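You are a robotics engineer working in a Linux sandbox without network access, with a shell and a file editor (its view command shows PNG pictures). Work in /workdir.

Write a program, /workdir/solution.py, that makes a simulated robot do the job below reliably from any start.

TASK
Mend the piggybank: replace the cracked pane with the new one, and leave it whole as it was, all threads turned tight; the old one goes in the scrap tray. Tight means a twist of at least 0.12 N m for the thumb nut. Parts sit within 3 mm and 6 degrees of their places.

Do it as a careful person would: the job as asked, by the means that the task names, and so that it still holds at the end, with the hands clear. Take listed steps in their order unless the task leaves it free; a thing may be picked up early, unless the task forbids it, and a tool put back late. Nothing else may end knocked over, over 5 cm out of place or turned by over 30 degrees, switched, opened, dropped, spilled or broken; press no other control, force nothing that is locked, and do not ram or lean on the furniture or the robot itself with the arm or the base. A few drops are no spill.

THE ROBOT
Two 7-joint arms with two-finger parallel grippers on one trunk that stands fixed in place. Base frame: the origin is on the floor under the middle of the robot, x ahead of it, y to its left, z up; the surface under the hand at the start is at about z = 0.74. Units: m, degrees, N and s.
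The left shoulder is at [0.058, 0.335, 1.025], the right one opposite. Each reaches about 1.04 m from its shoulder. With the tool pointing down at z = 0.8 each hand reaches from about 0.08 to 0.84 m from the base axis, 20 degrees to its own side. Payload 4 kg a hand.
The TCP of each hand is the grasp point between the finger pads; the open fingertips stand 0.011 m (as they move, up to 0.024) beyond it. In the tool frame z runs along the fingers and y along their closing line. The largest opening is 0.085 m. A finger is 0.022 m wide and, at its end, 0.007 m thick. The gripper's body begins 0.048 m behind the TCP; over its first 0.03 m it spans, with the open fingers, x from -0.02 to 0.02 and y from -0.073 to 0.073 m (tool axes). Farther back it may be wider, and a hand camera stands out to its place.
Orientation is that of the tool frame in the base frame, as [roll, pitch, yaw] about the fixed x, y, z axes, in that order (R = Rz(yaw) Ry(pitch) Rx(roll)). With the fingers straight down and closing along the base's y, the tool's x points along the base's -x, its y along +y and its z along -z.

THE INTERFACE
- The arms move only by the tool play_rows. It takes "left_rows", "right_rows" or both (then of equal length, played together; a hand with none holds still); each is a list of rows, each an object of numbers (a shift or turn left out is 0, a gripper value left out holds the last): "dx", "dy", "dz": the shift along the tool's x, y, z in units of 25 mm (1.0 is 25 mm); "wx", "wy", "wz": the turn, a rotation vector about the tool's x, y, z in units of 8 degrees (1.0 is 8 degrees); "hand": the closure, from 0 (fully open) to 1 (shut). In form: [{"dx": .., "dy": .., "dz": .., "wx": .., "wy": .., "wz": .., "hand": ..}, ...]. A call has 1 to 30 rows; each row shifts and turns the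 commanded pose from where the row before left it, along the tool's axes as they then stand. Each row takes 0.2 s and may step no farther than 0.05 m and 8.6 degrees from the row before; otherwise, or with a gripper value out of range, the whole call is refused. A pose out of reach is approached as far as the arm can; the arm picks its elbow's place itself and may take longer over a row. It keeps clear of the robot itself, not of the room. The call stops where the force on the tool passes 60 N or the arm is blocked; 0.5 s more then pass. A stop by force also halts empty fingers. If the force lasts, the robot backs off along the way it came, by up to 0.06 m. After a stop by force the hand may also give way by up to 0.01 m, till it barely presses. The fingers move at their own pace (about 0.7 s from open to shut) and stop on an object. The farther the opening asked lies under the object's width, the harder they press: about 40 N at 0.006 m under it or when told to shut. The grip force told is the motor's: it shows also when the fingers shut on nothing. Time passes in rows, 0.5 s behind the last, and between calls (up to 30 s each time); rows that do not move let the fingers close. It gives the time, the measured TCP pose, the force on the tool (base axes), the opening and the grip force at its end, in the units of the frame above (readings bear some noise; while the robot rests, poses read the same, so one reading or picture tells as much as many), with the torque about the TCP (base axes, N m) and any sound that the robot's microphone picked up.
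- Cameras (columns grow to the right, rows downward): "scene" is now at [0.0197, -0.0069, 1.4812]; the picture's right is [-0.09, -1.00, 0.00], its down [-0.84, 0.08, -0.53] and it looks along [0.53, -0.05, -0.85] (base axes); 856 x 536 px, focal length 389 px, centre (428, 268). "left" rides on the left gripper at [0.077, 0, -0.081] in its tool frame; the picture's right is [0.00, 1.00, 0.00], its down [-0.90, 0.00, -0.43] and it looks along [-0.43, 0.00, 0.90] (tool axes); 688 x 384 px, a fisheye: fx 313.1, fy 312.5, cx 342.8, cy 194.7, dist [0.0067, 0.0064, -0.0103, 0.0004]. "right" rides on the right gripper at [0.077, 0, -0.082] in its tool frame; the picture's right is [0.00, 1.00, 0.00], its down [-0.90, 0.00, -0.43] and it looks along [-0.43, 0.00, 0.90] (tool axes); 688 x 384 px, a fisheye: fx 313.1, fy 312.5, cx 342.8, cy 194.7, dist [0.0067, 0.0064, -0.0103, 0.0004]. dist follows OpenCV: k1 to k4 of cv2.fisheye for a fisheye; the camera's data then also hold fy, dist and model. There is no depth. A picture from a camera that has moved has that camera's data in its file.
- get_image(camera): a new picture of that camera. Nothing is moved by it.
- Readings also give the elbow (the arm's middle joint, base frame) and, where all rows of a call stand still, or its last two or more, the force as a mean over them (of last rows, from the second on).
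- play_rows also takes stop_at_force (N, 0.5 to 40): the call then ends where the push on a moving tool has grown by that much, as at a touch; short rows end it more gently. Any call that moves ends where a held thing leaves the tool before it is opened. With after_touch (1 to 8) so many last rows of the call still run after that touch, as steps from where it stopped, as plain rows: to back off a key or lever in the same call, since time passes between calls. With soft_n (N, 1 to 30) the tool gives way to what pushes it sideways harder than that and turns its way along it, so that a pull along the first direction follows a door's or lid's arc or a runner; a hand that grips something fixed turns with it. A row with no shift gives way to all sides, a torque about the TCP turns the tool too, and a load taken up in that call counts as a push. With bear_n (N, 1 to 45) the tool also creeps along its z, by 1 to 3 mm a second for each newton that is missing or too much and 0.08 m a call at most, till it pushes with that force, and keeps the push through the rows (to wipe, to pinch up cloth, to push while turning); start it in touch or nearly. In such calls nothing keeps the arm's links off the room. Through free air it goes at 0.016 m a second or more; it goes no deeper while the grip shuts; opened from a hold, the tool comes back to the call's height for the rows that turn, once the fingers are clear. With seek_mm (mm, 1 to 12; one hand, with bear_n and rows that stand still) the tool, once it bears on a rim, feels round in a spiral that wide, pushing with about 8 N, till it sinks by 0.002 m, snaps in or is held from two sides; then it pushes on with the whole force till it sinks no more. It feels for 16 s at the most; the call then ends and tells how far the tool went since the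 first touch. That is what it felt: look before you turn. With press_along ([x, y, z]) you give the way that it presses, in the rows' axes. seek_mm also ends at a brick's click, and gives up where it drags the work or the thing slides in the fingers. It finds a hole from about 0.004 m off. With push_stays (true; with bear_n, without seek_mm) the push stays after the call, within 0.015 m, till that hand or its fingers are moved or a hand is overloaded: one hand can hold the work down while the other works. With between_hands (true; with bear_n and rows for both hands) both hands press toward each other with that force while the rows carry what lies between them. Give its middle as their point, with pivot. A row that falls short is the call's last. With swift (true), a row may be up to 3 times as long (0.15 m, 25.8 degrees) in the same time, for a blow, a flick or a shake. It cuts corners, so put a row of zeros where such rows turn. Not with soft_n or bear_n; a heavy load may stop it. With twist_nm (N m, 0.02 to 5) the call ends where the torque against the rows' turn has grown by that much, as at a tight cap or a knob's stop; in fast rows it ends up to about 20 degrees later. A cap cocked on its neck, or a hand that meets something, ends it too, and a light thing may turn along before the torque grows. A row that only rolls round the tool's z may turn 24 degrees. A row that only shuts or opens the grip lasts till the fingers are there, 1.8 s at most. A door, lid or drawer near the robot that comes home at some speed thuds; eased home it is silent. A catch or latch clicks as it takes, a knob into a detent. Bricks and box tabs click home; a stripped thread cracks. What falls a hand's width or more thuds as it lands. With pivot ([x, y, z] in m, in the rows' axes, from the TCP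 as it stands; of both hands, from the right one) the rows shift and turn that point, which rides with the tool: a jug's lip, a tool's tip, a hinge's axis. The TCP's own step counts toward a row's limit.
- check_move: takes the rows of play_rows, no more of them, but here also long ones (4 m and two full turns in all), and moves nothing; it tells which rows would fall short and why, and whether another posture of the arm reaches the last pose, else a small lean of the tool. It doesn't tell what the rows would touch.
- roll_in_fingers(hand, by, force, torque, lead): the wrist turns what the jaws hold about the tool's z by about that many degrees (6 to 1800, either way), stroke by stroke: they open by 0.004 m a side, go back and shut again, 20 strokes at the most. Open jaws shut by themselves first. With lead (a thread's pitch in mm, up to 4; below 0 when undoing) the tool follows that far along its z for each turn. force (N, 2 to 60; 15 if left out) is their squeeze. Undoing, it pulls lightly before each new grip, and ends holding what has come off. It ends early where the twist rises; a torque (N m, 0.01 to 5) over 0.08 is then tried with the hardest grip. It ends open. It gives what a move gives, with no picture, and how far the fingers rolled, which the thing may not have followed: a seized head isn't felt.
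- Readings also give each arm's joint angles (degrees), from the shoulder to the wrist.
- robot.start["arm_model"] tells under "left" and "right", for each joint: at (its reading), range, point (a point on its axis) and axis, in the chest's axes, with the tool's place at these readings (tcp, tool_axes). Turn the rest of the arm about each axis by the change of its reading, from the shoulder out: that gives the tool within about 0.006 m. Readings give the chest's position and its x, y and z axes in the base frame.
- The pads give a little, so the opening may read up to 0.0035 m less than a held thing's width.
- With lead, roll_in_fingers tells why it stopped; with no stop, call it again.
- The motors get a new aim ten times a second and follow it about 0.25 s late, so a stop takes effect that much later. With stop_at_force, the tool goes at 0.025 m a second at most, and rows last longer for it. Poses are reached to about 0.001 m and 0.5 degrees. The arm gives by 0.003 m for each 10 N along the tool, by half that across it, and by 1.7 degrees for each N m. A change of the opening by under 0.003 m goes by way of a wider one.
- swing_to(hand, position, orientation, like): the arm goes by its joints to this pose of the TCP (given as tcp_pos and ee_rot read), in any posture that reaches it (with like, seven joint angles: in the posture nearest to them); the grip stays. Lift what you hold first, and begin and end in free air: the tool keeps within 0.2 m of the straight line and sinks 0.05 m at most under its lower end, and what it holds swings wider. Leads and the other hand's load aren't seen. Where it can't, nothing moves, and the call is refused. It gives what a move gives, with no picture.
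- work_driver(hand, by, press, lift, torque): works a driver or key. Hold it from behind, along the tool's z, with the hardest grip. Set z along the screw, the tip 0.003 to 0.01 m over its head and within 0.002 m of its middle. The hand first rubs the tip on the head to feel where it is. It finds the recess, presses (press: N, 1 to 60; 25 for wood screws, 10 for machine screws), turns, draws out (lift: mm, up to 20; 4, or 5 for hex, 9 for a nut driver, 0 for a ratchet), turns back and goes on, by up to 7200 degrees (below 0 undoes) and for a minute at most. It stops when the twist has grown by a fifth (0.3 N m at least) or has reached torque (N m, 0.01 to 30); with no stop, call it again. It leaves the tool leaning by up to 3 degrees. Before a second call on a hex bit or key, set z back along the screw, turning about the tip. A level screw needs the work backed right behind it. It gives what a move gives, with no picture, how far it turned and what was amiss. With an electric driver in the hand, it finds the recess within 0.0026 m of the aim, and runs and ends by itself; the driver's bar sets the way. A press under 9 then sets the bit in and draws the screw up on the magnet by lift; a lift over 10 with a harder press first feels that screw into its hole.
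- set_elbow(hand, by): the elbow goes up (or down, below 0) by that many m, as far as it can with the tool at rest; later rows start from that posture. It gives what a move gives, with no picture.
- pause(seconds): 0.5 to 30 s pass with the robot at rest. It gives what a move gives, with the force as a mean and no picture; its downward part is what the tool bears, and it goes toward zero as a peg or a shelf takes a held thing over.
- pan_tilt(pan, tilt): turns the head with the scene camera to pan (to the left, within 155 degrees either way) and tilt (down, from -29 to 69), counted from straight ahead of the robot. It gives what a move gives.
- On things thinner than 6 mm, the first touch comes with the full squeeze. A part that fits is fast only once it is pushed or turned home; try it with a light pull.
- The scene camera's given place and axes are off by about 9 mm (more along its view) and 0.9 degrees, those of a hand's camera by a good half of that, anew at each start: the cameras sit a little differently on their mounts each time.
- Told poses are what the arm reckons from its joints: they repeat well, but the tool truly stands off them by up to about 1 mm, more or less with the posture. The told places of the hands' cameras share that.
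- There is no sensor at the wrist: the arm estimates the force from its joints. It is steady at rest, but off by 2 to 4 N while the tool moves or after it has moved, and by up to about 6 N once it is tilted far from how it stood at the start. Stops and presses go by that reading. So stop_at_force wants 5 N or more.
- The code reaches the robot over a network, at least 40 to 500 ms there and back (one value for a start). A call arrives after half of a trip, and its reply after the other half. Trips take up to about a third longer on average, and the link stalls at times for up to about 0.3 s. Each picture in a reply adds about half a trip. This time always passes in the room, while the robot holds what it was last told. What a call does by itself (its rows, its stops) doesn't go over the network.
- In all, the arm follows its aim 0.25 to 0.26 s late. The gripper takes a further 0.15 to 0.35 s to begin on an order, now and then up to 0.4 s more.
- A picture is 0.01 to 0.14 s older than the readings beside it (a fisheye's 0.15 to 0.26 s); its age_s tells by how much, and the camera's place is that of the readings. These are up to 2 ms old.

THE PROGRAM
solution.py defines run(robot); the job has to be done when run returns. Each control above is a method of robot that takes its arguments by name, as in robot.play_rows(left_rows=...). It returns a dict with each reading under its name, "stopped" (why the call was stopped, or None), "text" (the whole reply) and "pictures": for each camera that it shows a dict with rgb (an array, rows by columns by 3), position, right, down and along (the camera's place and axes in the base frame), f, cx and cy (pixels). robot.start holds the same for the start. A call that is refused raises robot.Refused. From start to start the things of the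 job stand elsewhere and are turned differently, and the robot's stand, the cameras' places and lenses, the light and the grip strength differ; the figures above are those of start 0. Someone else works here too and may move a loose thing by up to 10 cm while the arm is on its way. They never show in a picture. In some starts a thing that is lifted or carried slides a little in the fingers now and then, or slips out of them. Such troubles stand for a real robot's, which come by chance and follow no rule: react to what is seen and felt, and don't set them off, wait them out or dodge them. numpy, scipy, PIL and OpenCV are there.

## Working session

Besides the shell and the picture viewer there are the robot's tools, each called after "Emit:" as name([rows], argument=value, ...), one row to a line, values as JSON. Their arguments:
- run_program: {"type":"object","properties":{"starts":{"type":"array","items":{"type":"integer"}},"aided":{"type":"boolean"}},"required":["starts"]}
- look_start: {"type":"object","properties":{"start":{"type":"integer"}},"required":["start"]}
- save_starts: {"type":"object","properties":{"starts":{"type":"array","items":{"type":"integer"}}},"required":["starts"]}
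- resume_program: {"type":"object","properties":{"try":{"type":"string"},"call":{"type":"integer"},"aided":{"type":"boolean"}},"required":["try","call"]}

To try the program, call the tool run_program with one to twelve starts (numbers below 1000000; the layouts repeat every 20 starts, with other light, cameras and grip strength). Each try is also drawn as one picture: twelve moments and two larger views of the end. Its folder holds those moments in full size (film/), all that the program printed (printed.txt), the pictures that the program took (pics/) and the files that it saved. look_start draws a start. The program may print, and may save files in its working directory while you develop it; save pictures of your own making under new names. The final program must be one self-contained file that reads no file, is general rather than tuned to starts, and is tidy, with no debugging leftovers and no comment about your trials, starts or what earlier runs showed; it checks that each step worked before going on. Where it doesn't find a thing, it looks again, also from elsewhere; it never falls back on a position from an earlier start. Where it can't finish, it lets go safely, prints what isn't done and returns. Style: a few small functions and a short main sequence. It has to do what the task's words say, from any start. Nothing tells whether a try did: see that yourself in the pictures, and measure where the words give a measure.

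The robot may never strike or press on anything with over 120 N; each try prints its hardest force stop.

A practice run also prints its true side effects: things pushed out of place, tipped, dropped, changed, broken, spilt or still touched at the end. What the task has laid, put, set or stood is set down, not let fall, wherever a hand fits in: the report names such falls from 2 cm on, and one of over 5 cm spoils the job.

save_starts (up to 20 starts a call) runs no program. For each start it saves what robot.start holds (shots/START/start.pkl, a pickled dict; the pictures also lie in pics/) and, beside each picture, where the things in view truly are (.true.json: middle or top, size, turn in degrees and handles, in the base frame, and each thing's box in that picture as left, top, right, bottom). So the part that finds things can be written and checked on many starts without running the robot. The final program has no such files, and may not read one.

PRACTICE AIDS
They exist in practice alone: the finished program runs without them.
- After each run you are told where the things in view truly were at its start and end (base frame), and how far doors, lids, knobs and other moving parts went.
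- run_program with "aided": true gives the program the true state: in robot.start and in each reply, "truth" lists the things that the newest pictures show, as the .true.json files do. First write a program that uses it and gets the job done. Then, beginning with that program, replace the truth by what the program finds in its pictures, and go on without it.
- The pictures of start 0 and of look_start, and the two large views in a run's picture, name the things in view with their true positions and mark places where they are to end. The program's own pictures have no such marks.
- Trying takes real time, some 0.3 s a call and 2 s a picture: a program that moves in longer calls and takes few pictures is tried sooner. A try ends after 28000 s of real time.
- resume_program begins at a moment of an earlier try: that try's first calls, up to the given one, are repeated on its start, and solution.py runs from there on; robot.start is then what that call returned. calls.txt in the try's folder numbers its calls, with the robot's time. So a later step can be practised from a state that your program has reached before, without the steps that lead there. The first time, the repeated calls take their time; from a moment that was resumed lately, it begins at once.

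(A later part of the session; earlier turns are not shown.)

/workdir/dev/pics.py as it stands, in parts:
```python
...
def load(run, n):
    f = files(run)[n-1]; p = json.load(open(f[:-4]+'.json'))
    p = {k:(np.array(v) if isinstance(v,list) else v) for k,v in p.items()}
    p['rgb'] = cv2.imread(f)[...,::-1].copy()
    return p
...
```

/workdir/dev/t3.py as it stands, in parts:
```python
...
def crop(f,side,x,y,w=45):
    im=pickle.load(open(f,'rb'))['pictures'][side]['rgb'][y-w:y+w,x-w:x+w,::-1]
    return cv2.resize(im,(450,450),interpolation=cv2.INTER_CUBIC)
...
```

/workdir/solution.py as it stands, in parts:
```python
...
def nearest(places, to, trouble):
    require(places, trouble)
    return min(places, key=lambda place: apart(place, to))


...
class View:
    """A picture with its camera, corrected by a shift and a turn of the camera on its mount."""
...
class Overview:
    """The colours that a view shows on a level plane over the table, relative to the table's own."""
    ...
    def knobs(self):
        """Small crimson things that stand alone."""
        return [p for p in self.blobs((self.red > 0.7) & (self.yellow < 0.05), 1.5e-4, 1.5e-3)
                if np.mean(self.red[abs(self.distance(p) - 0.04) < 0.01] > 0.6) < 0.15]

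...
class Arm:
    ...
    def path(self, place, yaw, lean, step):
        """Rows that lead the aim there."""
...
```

Emit:
run_program(starts=[1040,2141,3242,4343,5444,6545,7646,8747,9848,10949,12050,13151])

```text
start 1040: the program ran to its end; ended at 1243 s after 324 calls; force stops 0; side effects: none; picture: runs/022_start1040/film.png
truly, at the start (base frame, m): new pane middle [0.576, 0.256, 0.752], turned 116.0 degrees; thumb nut middle [0.588, -0.038, 0.796], turned -90.0 degrees; thumb nut middle [0.588, 0.038, 0.796], turned -90.0 degrees; thumb nut middle [0.512, 0.038, 0.796], turned -90.0 degrees; thumb nut middle [0.512, -0.038, 0.796], turned -90.0 degrees; cracked pane middle [0.55, 0.0, 0.797], turned -90.0 degrees; pig scrap top [0.409, -0.257, 0.744], turned -111.0 degrees; scrap tray middle [0.409, -0.257, 0.754], turned -111.0 degrees; piggy bank middle [0.552, 0.015, 0.773], turned -90.0 degrees
truly, at the end (base frame, m): new pane middle [0.55, 0.0, 0.797], turned 90.0 degrees; thumb nut middle [0.588, -0.039, 0.796], turned -129.0 degrees; thumb nut middle [0.511, -0.039, 0.796], turned 97.0 degrees; thumb nut middle [0.588, 0.038, 0.796], turned -115.0 degrees; thumb nut middle [0.512, 0.038, 0.796], turned -160.0 degrees; cracked pane middle [0.41, -0.256, 0.756], turned -89.0 degrees; pig scrap top [0.409, -0.257, 0.744], turned -111.0 degrees; scrap tray middle [0.409, -0.257, 0.754], turned -111.0 degrees
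fit_nut: a part has slipped out of the left hand
The piggy bank is mended.

start 2141: the program ran to its end; ended at 1172 s after 266 calls; force stops 0; side effects: none; picture: runs/022_start2141/film.png
truly, at the start (base frame, m): new pane middle [0.418, 0.315, 0.752], turned 76.0 degrees; thumb nut middle [0.638, -0.088, 0.796], turned -90.0 degrees; thumb nut middle [0.638, -0.012, 0.796], turned -90.0 degrees; thumb nut middle [0.562, -0.012, 0.796], turned -90.0 degrees; thumb nut middle [0.562, -0.088, 0.796], turned -90.0 degrees; cracked pane middle [0.6, -0.05, 0.797], turned -90.0 degrees; pig scrap top [0.447, -0.286, 0.744], turned -129.0 degrees; scrap tray middle [0.447, -0.286, 0.754], turned -129.0 degrees; piggy bank middle [0.602, -0.035, 0.773], turned -90.0 degrees
truly, at the end (base frame, m): new pane middle [0.6, -0.051, 0.797], turned 1.0 degrees; thumb nut middle [0.639, -0.088, 0.796], turned 51.0 degrees; thumb nut middle [0.562, -0.089, 0.796], turned 53.0 degrees; thumb nut middle [0.638, -0.012, 0.796], turned -127.0 degrees; thumb nut middle [0.561, -0.013, 0.796], turned -126.0 degrees; cracked pane middle [0.449, -0.286, 0.756], turned -90.0 degrees; pig scrap top [0.447, -0.286, 0.744], turned -129.0 degrees; scrap tray middle [0.447, -0.286, 0.754], turned -129.0 degrees
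The piggy bank is mended.

start 3242: the program ran to its end; ended at 1428 s after 427 calls; force stops 0; side effects: none; picture: runs/022_start3242/film.png
truly, at the start (base frame, m): new pane middle [0.524, 0.25, 0.752], turned -42.0 degrees; thumb nut middle [0.588, -0.038, 0.796], turned -90.0 degrees; thumb nut middle [0.588, 0.038, 0.796], turned -90.0 degrees; thumb nut middle [0.512, 0.038, 0.796], turned -90.0 degrees; thumb nut middle [0.512, -0.038, 0.796], turned -90.0 degrees; cracked pane middle [0.55, 0.0, 0.797], turned -90.0 degrees; pig scrap top [0.448, -0.291, 0.744], turned -104.0 degrees; piggy bank middle [0.552, 0.015, 0.773], turned -90.0 degrees; scrap tray middle [0.448, -0.291, 0.754], turned -104.0 degrees; leaflet middle [0.794, 0.047, 0.873], turned -78.0 degrees
truly, at the end (base frame, m): new pane middle [0.55, -0.001, 0.797], turned -91.0 degrees; thumb nut middle [0.512, 0.039, 0.796], turned -72.0 degrees; thumb nut middle [0.511, -0.038, 0.796], turned 98.0 degrees; thumb nut middle [0.588, 0.038, 0.796], turned 13.0 degrees; thumb nut middle [0.588, -0.038, 0.796], turned -25.0 degrees; cracked pane middle [0.448, -0.293, 0.756], turned -89.0 degrees; pig scrap top [0.448, -0.291, 0.744], turned -104.0 degrees; scrap tray middle [0.448, -0.291, 0.754], turned -104.0 degrees
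take_off_nut: a part has slipped out of the left hand
fit_nut: a part does not go down over the studs
fit_nut: a nut is no longer where it was stood
The piggy bank is mended.

start 4343: the program ran to its end; ended at 1159 s after 273 calls; force stops 0; side effects: none; picture: runs/022_start4343/film.png
truly, at the start (base frame, m): new pane middle [0.577, 0.275, 0.752], turned -85.0 degrees; thumb nut middle [0.638, -0.038, 0.796], turned -90.0 degrees; thumb nut middle [0.638, 0.038, 0.796], turned -90.0 degrees; thumb nut middle [0.562, 0.038, 0.796], turned -90.0 degrees; thumb nut middle [0.562, -0.038, 0.796], turned -90.0 degrees; cracked pane middle [0.6, 0.0, 0.797], turned -90.0 degrees; pig scrap top [0.604, -0.195, 0.744], turned -89.0 degrees; scrap tray middle [0.604, -0.195, 0.754], turned -89.0 degrees; piggy bank middle [0.602, 0.015, 0.773], turned -90.0 degrees
truly, at the end (base frame, m): new pane middle [0.599, 0.001, 0.797], turned -90.0 degrees; thumb nut middle [0.638, -0.037, 0.796], turned 51.0 degrees; thumb nut middle [0.561, -0.037, 0.796], turned 98.0 degrees; thumb nut middle [0.638, 0.039, 0.796], turned -114.0 degrees; thumb nut middle [0.562, 0.039, 0.796], turned 24.0 degrees; cracked pane middle [0.605, -0.195, 0.756], turned -90.0 degrees; pig scrap top [0.604, -0.195, 0.744], turned -89.0 degrees; scrap tray middle [0.604, -0.195, 0.754], turned -89.0 degrees
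The piggy bank is mended.

start 5444: the program ran to its end; ended at 1112 s after 270 calls; force stops 0; side effects: none; picture: runs/022_start5444/film.png
truly, at the start (base frame, m): new pane middle [0.628, 0.351, 0.752], turned -2.0 degrees; thumb nut middle [0.638, 0.062, 0.796], turned -90.0 degrees; thumb nut middle [0.638, 0.138, 0.796], turned -90.0 degrees; thumb nut middle [0.562, 0.138, 0.796], turned -90.0 degrees; thumb nut middle [0.562, 0.062, 0.796], turned -90.0 degrees; cracked pane middle [0.6, 0.1, 0.797], turned -90.0 degrees; pig scrap top [0.619, -0.166, 0.744], turned -60.0 degrees; scrap tray middle [0.619, -0.166, 0.754], turned -60.0 degrees; piggy bank middle [0.602, 0.115, 0.773], turned -90.0 degrees
truly, at the end (base frame, m): new pane middle [0.599, 0.098, 0.797], turned -91.0 degrees; thumb nut middle [0.637, 0.06, 0.796], turned -115.0 degrees; thumb nut middle [0.561, 0.061, 0.796], turned -112.0 degrees; thumb nut middle [0.638, 0.137, 0.796], turned -116.0 degrees; thumb nut middle [0.562, 0.138, 0.796], turned -120.0 degrees; cracked pane middle [0.619, -0.166, 0.756], turned -90.0 degrees; pig scrap top [0.619, -0.166, 0.744], turned -60.0 degrees; scrap tray middle [0.619, -0.166, 0.754], turned -60.0 degrees
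The piggy bank is mended.

start 6545: the program ran to its end; ended at 1108 s after 267 calls; force stops 0; side effects: none; picture: runs/022_start6545/film.png
truly, at the start (base frame, m): new pane middle [0.516, 0.111, 0.752], turned -105.0 degrees; thumb nut middle [0.638, -0.138, 0.796], turned -90.0 degrees; thumb nut middle [0.638, -0.062, 0.796], turned -90.0 degrees; thumb nut middle [0.562, -0.062, 0.796], turned -90.0 degrees; thumb nut middle [0.562, -0.138, 0.796], turned -90.0 degrees; cracked pane middle [0.6, -0.1, 0.797], turned -90.0 degrees; pig scrap top [0.58, -0.449, 0.744], turned -86.0 degrees; scrap tray middle [0.58, -0.449, 0.754], turned -86.0 degrees; piggy bank middle [0.602, -0.085, 0.773], turned -90.0 degrees; leaflet middle [0.9, -0.21, 0.873], turned -77.0 degrees
truly, at the end (base frame, m): new pane middle [0.6, -0.102, 0.797], turned -180.0 degrees; thumb nut middle [0.639, -0.139, 0.796], turned -127.0 degrees; thumb nut middle [0.562, -0.139, 0.796], turned 52.0 degrees; thumb nut middle [0.638, -0.062, 0.796], turned -130.0 degrees; thumb nut middle [0.562, -0.063, 0.796], turned -129.0 degrees; cracked pane middle [0.582, -0.45, 0.756], turned -90.0 degrees; pig scrap top [0.58, -0.449, 0.744], turned -86.0 degrees; scrap tray middle [0.58, -0.449, 0.754], turned -86.0 degrees; half moon block middle [0.675, 0.64, 0.769], turned -81.0 degrees
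The piggy bank is mended.

start 7646: the program ran to its end; ended at 1084 s after 266 calls; force stops 0; side effects: none; picture: runs/022_start7646/film.png
truly, at the start (base frame, m): new pane middle [0.452, 0.272, 0.752], turned -42.0 degrees; thumb nut middle [0.588, -0.088, 0.796], turned -90.0 degrees; thumb nut middle [0.588, -0.012, 0.796], turned -90.0 degrees; thumb nut middle [0.512, -0.012, 0.796], turned -90.0 degrees; thumb nut middle [0.512, -0.088, 0.796], turned -90.0 degrees; cracked pane middle [0.55, -0.05, 0.797], turned -90.0 degrees; pig scrap top [0.456, -0.337, 0.744], turned -89.0 degrees; scrap tray middle [0.456, -0.337, 0.754], turned -89.0 degrees; piggy bank middle [0.552, -0.035, 0.773], turned -90.0 degrees
truly, at the end (base frame, m): new pane middle [0.551, -0.052, 0.797], turned -89.0 degrees; thumb nut middle [0.59, -0.088, 0.796], turned -126.0 degrees; thumb nut middle [0.513, -0.09, 0.796], turned -124.0 degrees; thumb nut middle [0.588, -0.012, 0.796], turned -130.0 degrees; thumb nut middle [0.512, -0.014, 0.796], turned -133.0 degrees; cracked pane middle [0.458, -0.338, 0.756], turned -90.0 degrees; pig scrap top [0.456, -0.337, 0.744], turned -89.0 degrees; scrap tray middle [0.456, -0.337, 0.754], turned -89.0 degrees; half moon block middle [0.625, 0.69, 0.769], turned -81.0 degrees
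The piggy bank is mended.

start 8747: the program ran to its end; ended at 1268 s after 342 calls; force stops 0; side effects: none; picture: runs/022_start8747/film.png
truly, at the start (base frame, m): new pane middle [0.621, 0.326, 0.752], turned -133.0 degrees; thumb nut middle [0.638, -0.088, 0.796], turned -90.0 degrees; thumb nut middle [0.638, -0.012, 0.796], turned -90.0 degrees; thumb nut middle [0.562, -0.012, 0.796], turned -90.0 degrees; thumb nut middle [0.562, -0.088, 0.796], turned -90.0 degrees; cracked pane middle [0.6, -0.05, 0.797], turned -90.0 degrees; pig scrap top [0.465, -0.368, 0.744], turned -114.0 degrees; scrap tray middle [0.465, -0.368, 0.754], turned -114.0 degrees; piggy bank middle [0.602, -0.035, 0.773], turned -90.0 degrees
truly, at the end (base frame, m): new pane middle [0.6, -0.051, 0.797], turned -179.0 degrees; thumb nut middle [0.639, -0.088, 0.796], turned 144.0 degrees; thumb nut middle [0.562, -0.089, 0.796], turned 54.0 degrees; thumb nut middle [0.638, -0.012, 0.796], turned -127.0 degrees; thumb nut middle [0.561, -0.013, 0.796], turned -127.0 degrees; cracked pane middle [0.464, -0.368, 0.756], turned -90.0 degrees; pig scrap top [0.465, -0.368, 0.744], turned -114.0 degrees; scrap tray middle [0.465, -0.368, 0.754], turned -114.0 degrees
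take_off_nut: a part has slipped out of the right hand
The piggy bank is mended.

start 9848: the program ran to its end; ended at 1373 s after 346 calls; force stops 0; side effects: none; picture: runs/022_start9848/film.png
truly, at the start (base frame, m): new pane middle [0.571, 0.286, 0.752], turned 0.0 degrees; thumb nut middle [0.638, 0.012, 0.796], turned -90.0 degrees; thumb nut middle [0.638, 0.088, 0.796], turned -90.0 degrees; thumb nut middle [0.562, 0.088, 0.796], turned -90.0 degrees; thumb nut middle [0.562, 0.012, 0.796], turned -90.0 degrees; cracked pane middle [0.6, 0.05, 0.797], turned -90.0 degrees; pig scrap top [0.585, -0.245, 0.744], turned -80.0 degrees; scrap tray middle [0.585, -0.245, 0.754], turned -80.0 degrees; piggy bank middle [0.602, 0.065, 0.773], turned -90.0 degrees
truly, at the end (base frame, m): new pane middle [0.6, 0.05, 0.797], turned -91.0 degrees; thumb nut middle [0.637, 0.011, 0.796], turned -27.0 degrees; thumb nut middle [0.561, 0.012, 0.796], turned -115.0 degrees; thumb nut middle [0.638, 0.087, 0.796], turned -115.0 degrees; thumb nut middle [0.562, 0.089, 0.796], turned -119.0 degrees; cracked pane middle [0.586, -0.246, 0.756], turned -86.0 degrees; pig scrap top [0.585, -0.245, 0.744], turned -80.0 degrees; scrap tray middle [0.585, -0.245, 0.754], turned -80.0 degrees
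scrap_pane: a part has slipped out of the right hand
fit_nut: a part does not go down over the studs
The piggy bank is mended.

start 10949: the program ran to its end; ended at 1154 s after 270 calls; force stops 0; side effects: none; picture: runs/022_start10949/film.png
truly, at the start (base frame, m): new pane middle [0.471, 0.284, 0.752], turned 83.0 degrees; thumb nut middle [0.638, 0.012, 0.796], turned -90.0 degrees; thumb nut middle [0.638, 0.088, 0.796], turned -90.0 degrees; thumb nut middle [0.562, 0.088, 0.796], turned -90.0 degrees; thumb nut middle [0.562, 0.012, 0.796], turned -90.0 degrees; cracked pane middle [0.6, 0.05, 0.797], turned -90.0 degrees; pig scrap top [0.537, -0.24, 0.744], turned -55.0 degrees; scrap tray middle [0.537, -0.24, 0.754], turned -55.0 degrees; piggy bank middle [0.602, 0.065, 0.773], turned -90.0 degrees; leaflet middle [0.885, 0.152, 0.873], turned -79.0 degrees
truly, at the end (base frame, m): new pane middle [0.599, 0.048, 0.797], turned -1.0 degrees; thumb nut middle [0.637, 0.01, 0.796], turned -116.0 degrees; thumb nut middle [0.561, 0.011, 0.796], turned -114.0 degrees; thumb nut middle [0.638, 0.086, 0.796], turned -117.0 degrees; thumb nut middle [0.562, 0.088, 0.796], turned -123.0 degrees; cracked pane middle [0.538, -0.239, 0.756], turned -88.0 degrees; pig scrap top [0.537, -0.24, 0.744], turned -55.0 degrees; scrap tray middle [0.537, -0.24, 0.754], turned -55.0 degrees
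The piggy bank is mended.

start 12050: the program ran to its end; ended at 1174 s after 331 calls; force stops 0; side effects: none; picture: runs/022_start12050/film.png
truly, at the start (base frame, m): new pane middle [0.532, 0.187, 0.752], turned 108.0 degrees; thumb nut middle [0.638, -0.088, 0.796], turned -90.0 degrees; thumb nut middle [0.638, -0.012, 0.796], turned -90.0 degrees; thumb nut middle [0.562, -0.012, 0.796], turned -90.0 degrees; thumb nut middle [0.562, -0.088, 0.796], turned -90.0 degrees; cracked pane middle [0.6, -0.05, 0.797], turned -90.0 degrees; pig scrap top [0.62, -0.348, 0.744], turned -91.0 degrees; scrap tray middle [0.62, -0.348, 0.754], turned -91.0 degrees; piggy bank middle [0.602, -0.035, 0.773], turned -90.0 degrees
truly, at the end (base frame, m): new pane middle [0.6, -0.05, 0.797], turned 90.0 degrees; thumb nut middle [0.637, -0.089, 0.796], turned 50.0 degrees; thumb nut middle [0.561, -0.089, 0.796], turned 52.0 degrees; thumb nut middle [0.637, -0.013, 0.796], turned -129.0 degrees; thumb nut middle [0.561, -0.013, 0.796], turned -129.0 degrees; cracked pane middle [0.62, -0.348, 0.756], turned -87.0 degrees; pig scrap top [0.62, -0.348, 0.744], turned -91.0 degrees; scrap tray middle [0.62, -0.348, 0.754], turned -91.0 degrees
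fit_pane: a part has slipped out of the left hand
fit_pane: the holes of the held pane and the studs are not both seen
fit_pane: the fingers have not got hold of the part
The piggy bank is mended.

start 13151: the program ran to its end; ended at 1166 s after 273 calls; force stops 0; side effects: none; picture: runs/022_start13151/film.png
truly, at the start (base frame, m): new pane middle [0.521, 0.272, 0.752], turned 137.0 degrees; thumb nut middle [0.638, -0.038, 0.796], turned -90.0 degrees; thumb nut middle [0.638, 0.038, 0.796], turned -90.0 degrees; thumb nut middle [0.562, 0.038, 0.796], turned -90.0 degrees; thumb nut middle [0.562, -0.038, 0.796], turned -90.0 degrees; cracked pane middle [0.6, 0.0, 0.797], turned -90.0 degrees; pig scrap top [0.524, -0.286, 0.744], turned -87.0 degrees; scrap tray middle [0.524, -0.286, 0.754], turned -87.0 degrees; piggy bank middle [0.602, 0.015, 0.773], turned -90.0 degrees
truly, at the end (base frame, m): new pane middle [0.599, 0.001, 0.797], turned 90.0 degrees; thumb nut middle [0.638, -0.037, 0.796], turned 50.0 degrees; thumb nut middle [0.561, -0.037, 0.796], turned 99.0 degrees; thumb nut middle [0.638, 0.04, 0.796], turned -116.0 degrees; thumb nut middle [0.561, 0.039, 0.796], turned 23.0 degrees; cracked pane middle [0.524, -0.286, 0.756], turned -89.0 degrees; pig scrap top [0.524, -0.286, 0.744], turned -87.0 degrees; scrap tray middle [0.524, -0.286, 0.754], turned -87.0 degrees
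The piggy bank is mended.
```

```bash
cd /workdir && python3 - <<'E'
from PIL import Image, ImageDraw
import glob
runs=sorted(glob.glob('runs/017_*'))+sorted(glob.glob('runs/022_*'))
W,H=330,210
m=Image.new('RGB',(W*6,H*4))
for i,r in enumerate(runs):
    f=sorted(glob.glob(r+'/film/11_*'))[0]; im=Image.open(f).convert('RGB'); w,h=im.size
    im=im.crop((int(w*.3),int(h*.2),int(w*.8),int(h*.72))).resize((W,H),Image.LANCZOS)
    ImageDraw.Draw(im).text((3,3),r[9:],fill='black')
    m.paste(im,(i%6*W,i//6*H))
m.save('view/ends.png'); print(m.size)
E
for r in 017_start20 017_start27 017_start36 022_start12050 022_start9848 022_start3242; do echo $r $(ls runs/$r/pics/*.png | wc -l); done; cat dev/pics.py; grep -n get_image runs/022_start12050/calls.txt | tr '\n' ';' | cut -c1-1500
```

```text
(1980, 840)
017_start20 52
017_start27 48
017_start36 48
022_start12050 57
022_start9848 58
022_start3242 77
import glob, json, re, sys, cv2, numpy as np
def files(run):
    return [f for f in sorted(glob.glob(f'{run}/pics/*.png'), key=lambda f:int(f.split('/')[-1].split('_')[0])) if not f.split('/')[-1].startswith('000')]
def load(run, n):
    f = files(run)[n-1]; p = json.load(open(f[:-4]+'.json'))
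    p = {k:(np.array(v) if isinstance(v,list) else v) for k,v in p.items()}
    p['rgb'] = cv2.imread(f)[...,::-1].copy()
    return p
def mounts(run):
    out=[np.array([float(x) for x in m.split()]) for m in re.findall(r'> calibrate => \(\[([^\]]*)\]', open(f'{run}/log.txt').read())]
    return out
def truths(run):
    """{pic number: (camera, who, [(name, centre, yaw, tilt)])}"""
    out={}; cur=None
    for l in open(f'{run}/log.txt'):
        q=re.match(r'#\d+ (\S*) PIC (\d+) (\w+)',l)
        if q: cur=out[int(q.group(2))]=(q.group(3),q.group(1),[])
        q=re.match(r'\s+T (.*?) (\[.*?\]) yaw (\S+) tilt (\S+)',l)
        if q and cur: cur[2].append((q.group(1),np.array(eval(q.group(2))),float(q.group(3)),float(q.group(4))))
    return out
if __name__ == '__main__':
    # pics.py cols scale run:n,n,n ...
    cols, scale = int(sys.argv[1]), float(sys.argv[2]); ims=[]
    for a in sys.argv[3:]:
        run, ns = a.split(':')
        for n in ns.split(','):
            im = cv2.imread(files('runs/'+run)[int(n)-1])
            if im.shape[1]!=688: im=cv2.resize(im,(613,384),interpolation=cv2.INTER_AREA)
            im = cv2.resize(im,None,fx=scale,fy=scale,interpolation=cv2.INTER_CUBIC if scale>1 else cv2.INTER_AREA)
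            cv2.putText(im,f'{run}:{n}',(5,15),0,0.5,(0,255,255),1); ims.append(im)
    h=max(i.shape[0] for i in ims); w=max(i.shape[1] for i in ims)
    ims=[cv2.copyMakeBorder(i,0,h-i.shape[0],0,w-i.shape[1],0) for i in ims]
    while len(ims)%cols: ims.append(np.zeros_like(ims[0]))
    cv2.imwrite('view/m.png',np.vstack([np.hstack(ims[k:k+cols]) for k in range(0,len(ims),cols)]))
6:6 11.1 s get_image;8:8 14.4 s get_image;10:10 16.1 s get_image;12:12 18.6 s get_image;14:14 21.1 s get_image;16:16 23.6 s get_image;20:20 32.9 s get_image;22:22 34.6 s get_image;24:24 37.1 s get_image;26:26 39.6 s get_image;28:28 42.1 s get_image;30:30 44.1 s get_image;47:47 142.2 s get_image;53:53 151.9 s get_image;55:55 157.5 s get_image;72:72 272.8 s get_image;78:78 282.9 s get_image;80:80 288.2 s get_image;97:97 406.4 s get_image;103:103 416.2 s get_image;105:105 421.5 s get_image;122:122 519.7 s get_image;128:128 529.5 s get_image;132:132 535.2 s get_image;134:134 538.0 s get_image;136:136 541.2 s get_image;147:147 560.4 s get_image;150:150 563.9 s get_image;152:152 566.7 s get_image;154:154 568.3 s get_image;156:156 569.4 s get_image;167:167 585.7 s get_image;169:169 588.5 s get_image;171:171 590.0 s get_image;173:173 591.2 s get_image;179:179 602.1 s get_image;190:190 619.7 s get_image;192:192 622.8 s get_image;194:194 624.3 s get_image;196:196 625.5 s get_image;207:207 642.0 s get_image;210:210 645.3 s get_image;213:213 647.8 s get_image;216:216 650.0 s get_image;223:223 662.8 s get_image;229:229 670.6 s get_image;233:233 679.3 s get_image;239:239 689.5 s get_image;256:256 802.0 s get_image;262:262 812.4 s get_image;279:279 922.9 s get_image;285:285 933.5 s get_image;305:305 1048.0 s get_image;311:311 1058.1 s get_image;
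```

View /workdir/view/ends.png

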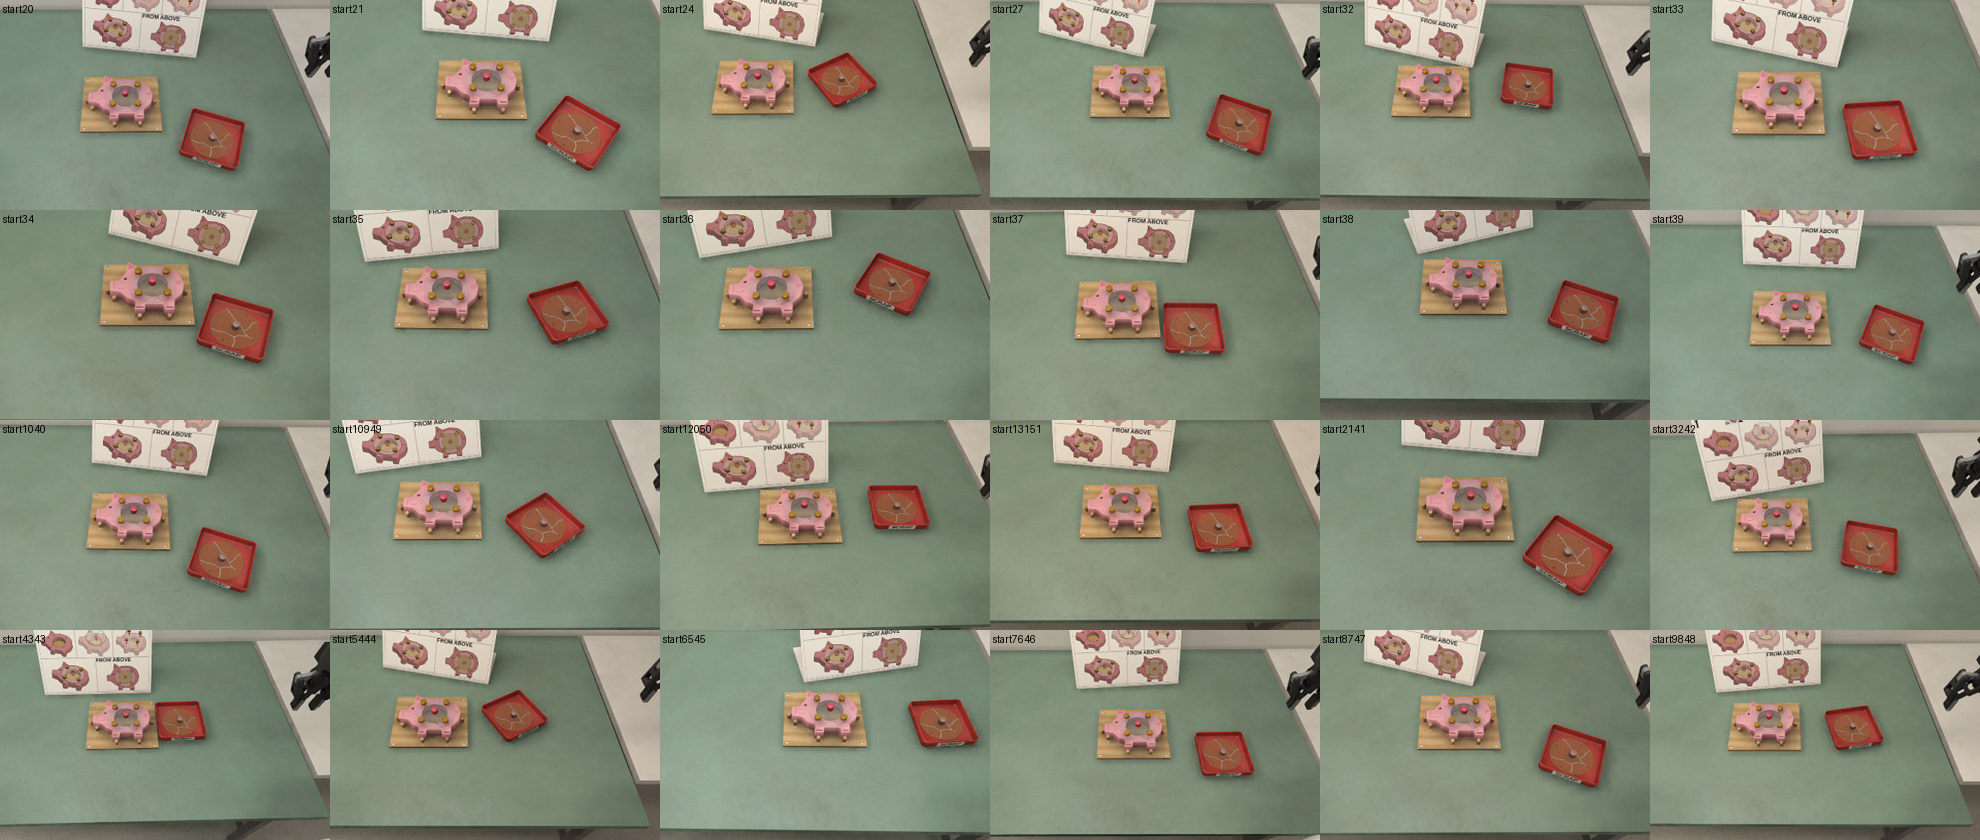

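```bash
cd /workdir && python3 dev/pics.py 4 0.7 022_start12050:31,32,35,36,37,40,41,44 017_start27:31,32,33,35 017_start36:31,32,33,35
```

```text
(no output)
```

View /workdir/view/m.png

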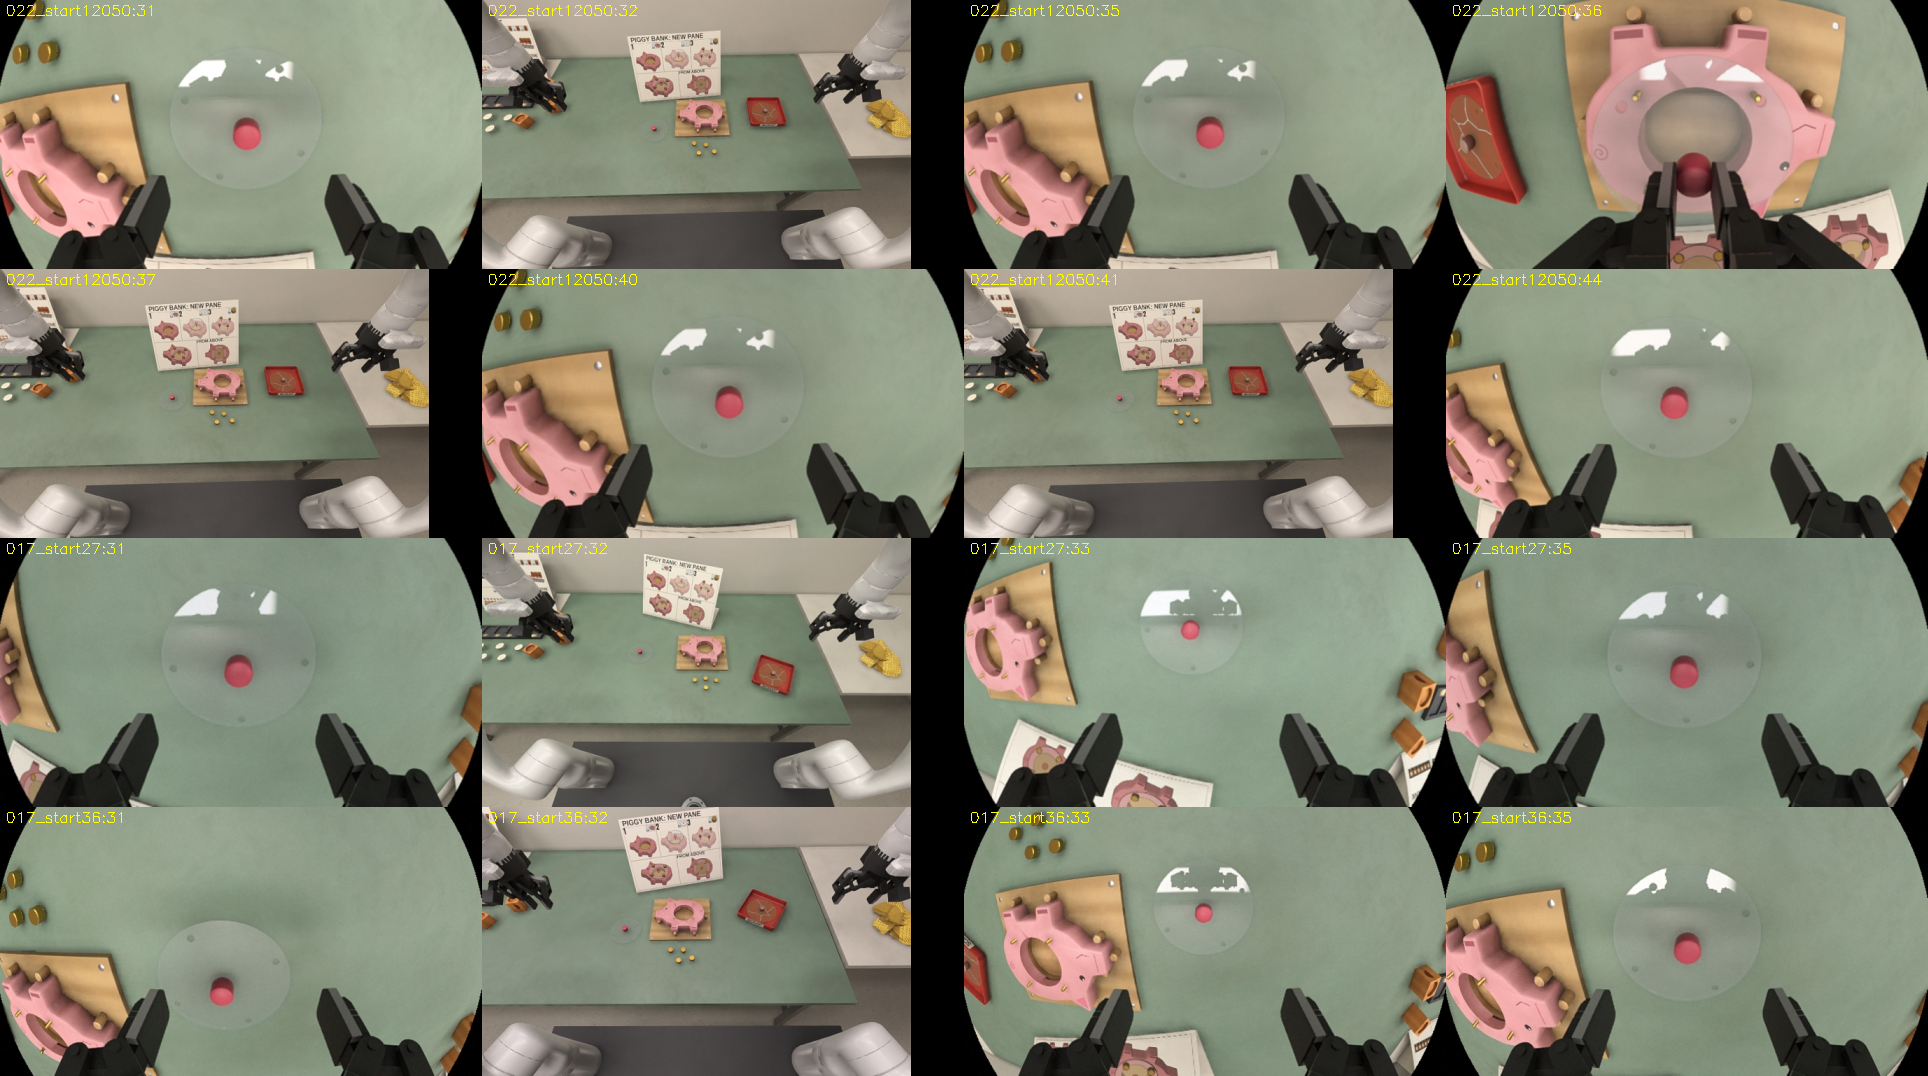

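```bash
cd /workdir && python3 - <<'E'
import sys; sys.path.insert(0,'dev'); sys.path.insert(0,'.')
import numpy as np, pics, solution as S
for run,ns in (('017_start27',(30,31,35)),('017_start36',(30,31,35)),('022_start12050',(31,35,40,44))):
    out=[]
    for n in ns:
        v=S.View(pics.load('runs/'+run,n)); k=S.Overview(v,S.TABLE+0.014).knobs()
        out.append((n,np.round(S.nearest(k,v.eye+[0.077,0,0]),3).tolist()))
    print(run,out)
E
rm -rf __pycache__; cmp solution.py runs/022_start13151/solution.py && cmp solution.py runs/017_start20/solution.py && echo same file; grep -nE "open\(|pickle|import os|truth|TODO|debug|print\(" solution.py; for r in runs/017_* runs/022_*; do n=$(grep -vc mended $r/printed.txt); [ $n -gt 0 ] && echo $r: $(grep -v mended $r/printed.txt | tr '\n' ';'); done
```

```text
same file
852:            print(f'{step.__name__}: {trouble}')
862:                print(f'withdraw: {trouble}')
875:    print('Not done: ' + ', '.join(step[0] for step in steps) if steps else 'The piggy bank is mended.')
runs/017_start20: fit_nut: the fingers have not got hold of the part;
runs/017_start27: fit_pane: the fingers have not got hold of the part;
runs/017_start36: fit_pane: the fingers have not got hold of the part;
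runs/017_start37: fit_pane: a part has slipped out of the left hand;
runs/022_start1040: fit_nut: a part has slipped out of the left hand;
runs/022_start12050: fit_pane: a part has slipped out of the left hand;fit_pane: the holes of the held pane and the studs are not both seen;fit_pane: the fingers have not got hold of the part;
runs/022_start3242: take_off_nut: a part has slipped out of the left hand;fit_nut: a part does not go down over the studs;fit_nut: a nut is no longer where it was stood;
runs/022_start8747: take_off_nut: a part has slipped out of the right hand;
runs/022_start9848: scrap_pane: a part has slipped out of the right hand;fit_nut: a part does not go down over the studs;
Traceback (most recent call last):
  File "<stdin>", line 7, in <module>
TypeError: nearest() missing 1 required positional argument: 'trouble'
```

```bash
cd /workdir && python3 -B - <<'E'
import sys; sys.path.insert(0,'dev'); sys.path.insert(0,'.')
import numpy as np, pics, solution as S
for run,ns in (('017_start27',(30,31,35)),('017_start36',(30,31,35)),('022_start12050',(31,35,40,44))):
    out=[]
    for n in ns:
        v=S.View(pics.load('runs/'+run,n)); k=S.Overview(v,S.TABLE+0.014).knobs()
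        out.append((n,np.round(S.nearest(k,v.eye+[0.077,0,0],''),3).tolist()))
    print(run,out)
E
grep -n "nearest(" solution.py | cut -c1-150; md5sum solution.py
```

```text
017_start27 [(30, [0.62, 0.323]), (31, [0.621, 0.323]), (35, [0.592, 0.275])]
017_start36 [(30, [0.479, 0.321]), (31, [0.525, 0.302]), (35, [0.545, 0.296])]
022_start12050 [(31, [0.53, 0.191]), (35, [0.53, 0.191]), (40, [0.531, 0.19]), (44, [0.527, 0.265])]
46:def nearest(places, to, trouble):
536:    return nearest(Overview(arm.look(), TABLE).bare(room), near, 'there is no room on the table')
699:    obstacle = nearest([p for p in known if apart(p, foot) < 0.045] or [arm.studs.centre], foot, '')
762:    return nearest(Overview(view, TRAY_RIM - 0.005).trays(), guess, 'the tray is not seen from above'), view
799:        knob = nearest(Overview(view, TABLE + 0.014).knobs(), knob, 'the new pane is not seen from above')
c567e5bb6d90cdba4d3476e293bcaf18  solution.py
```

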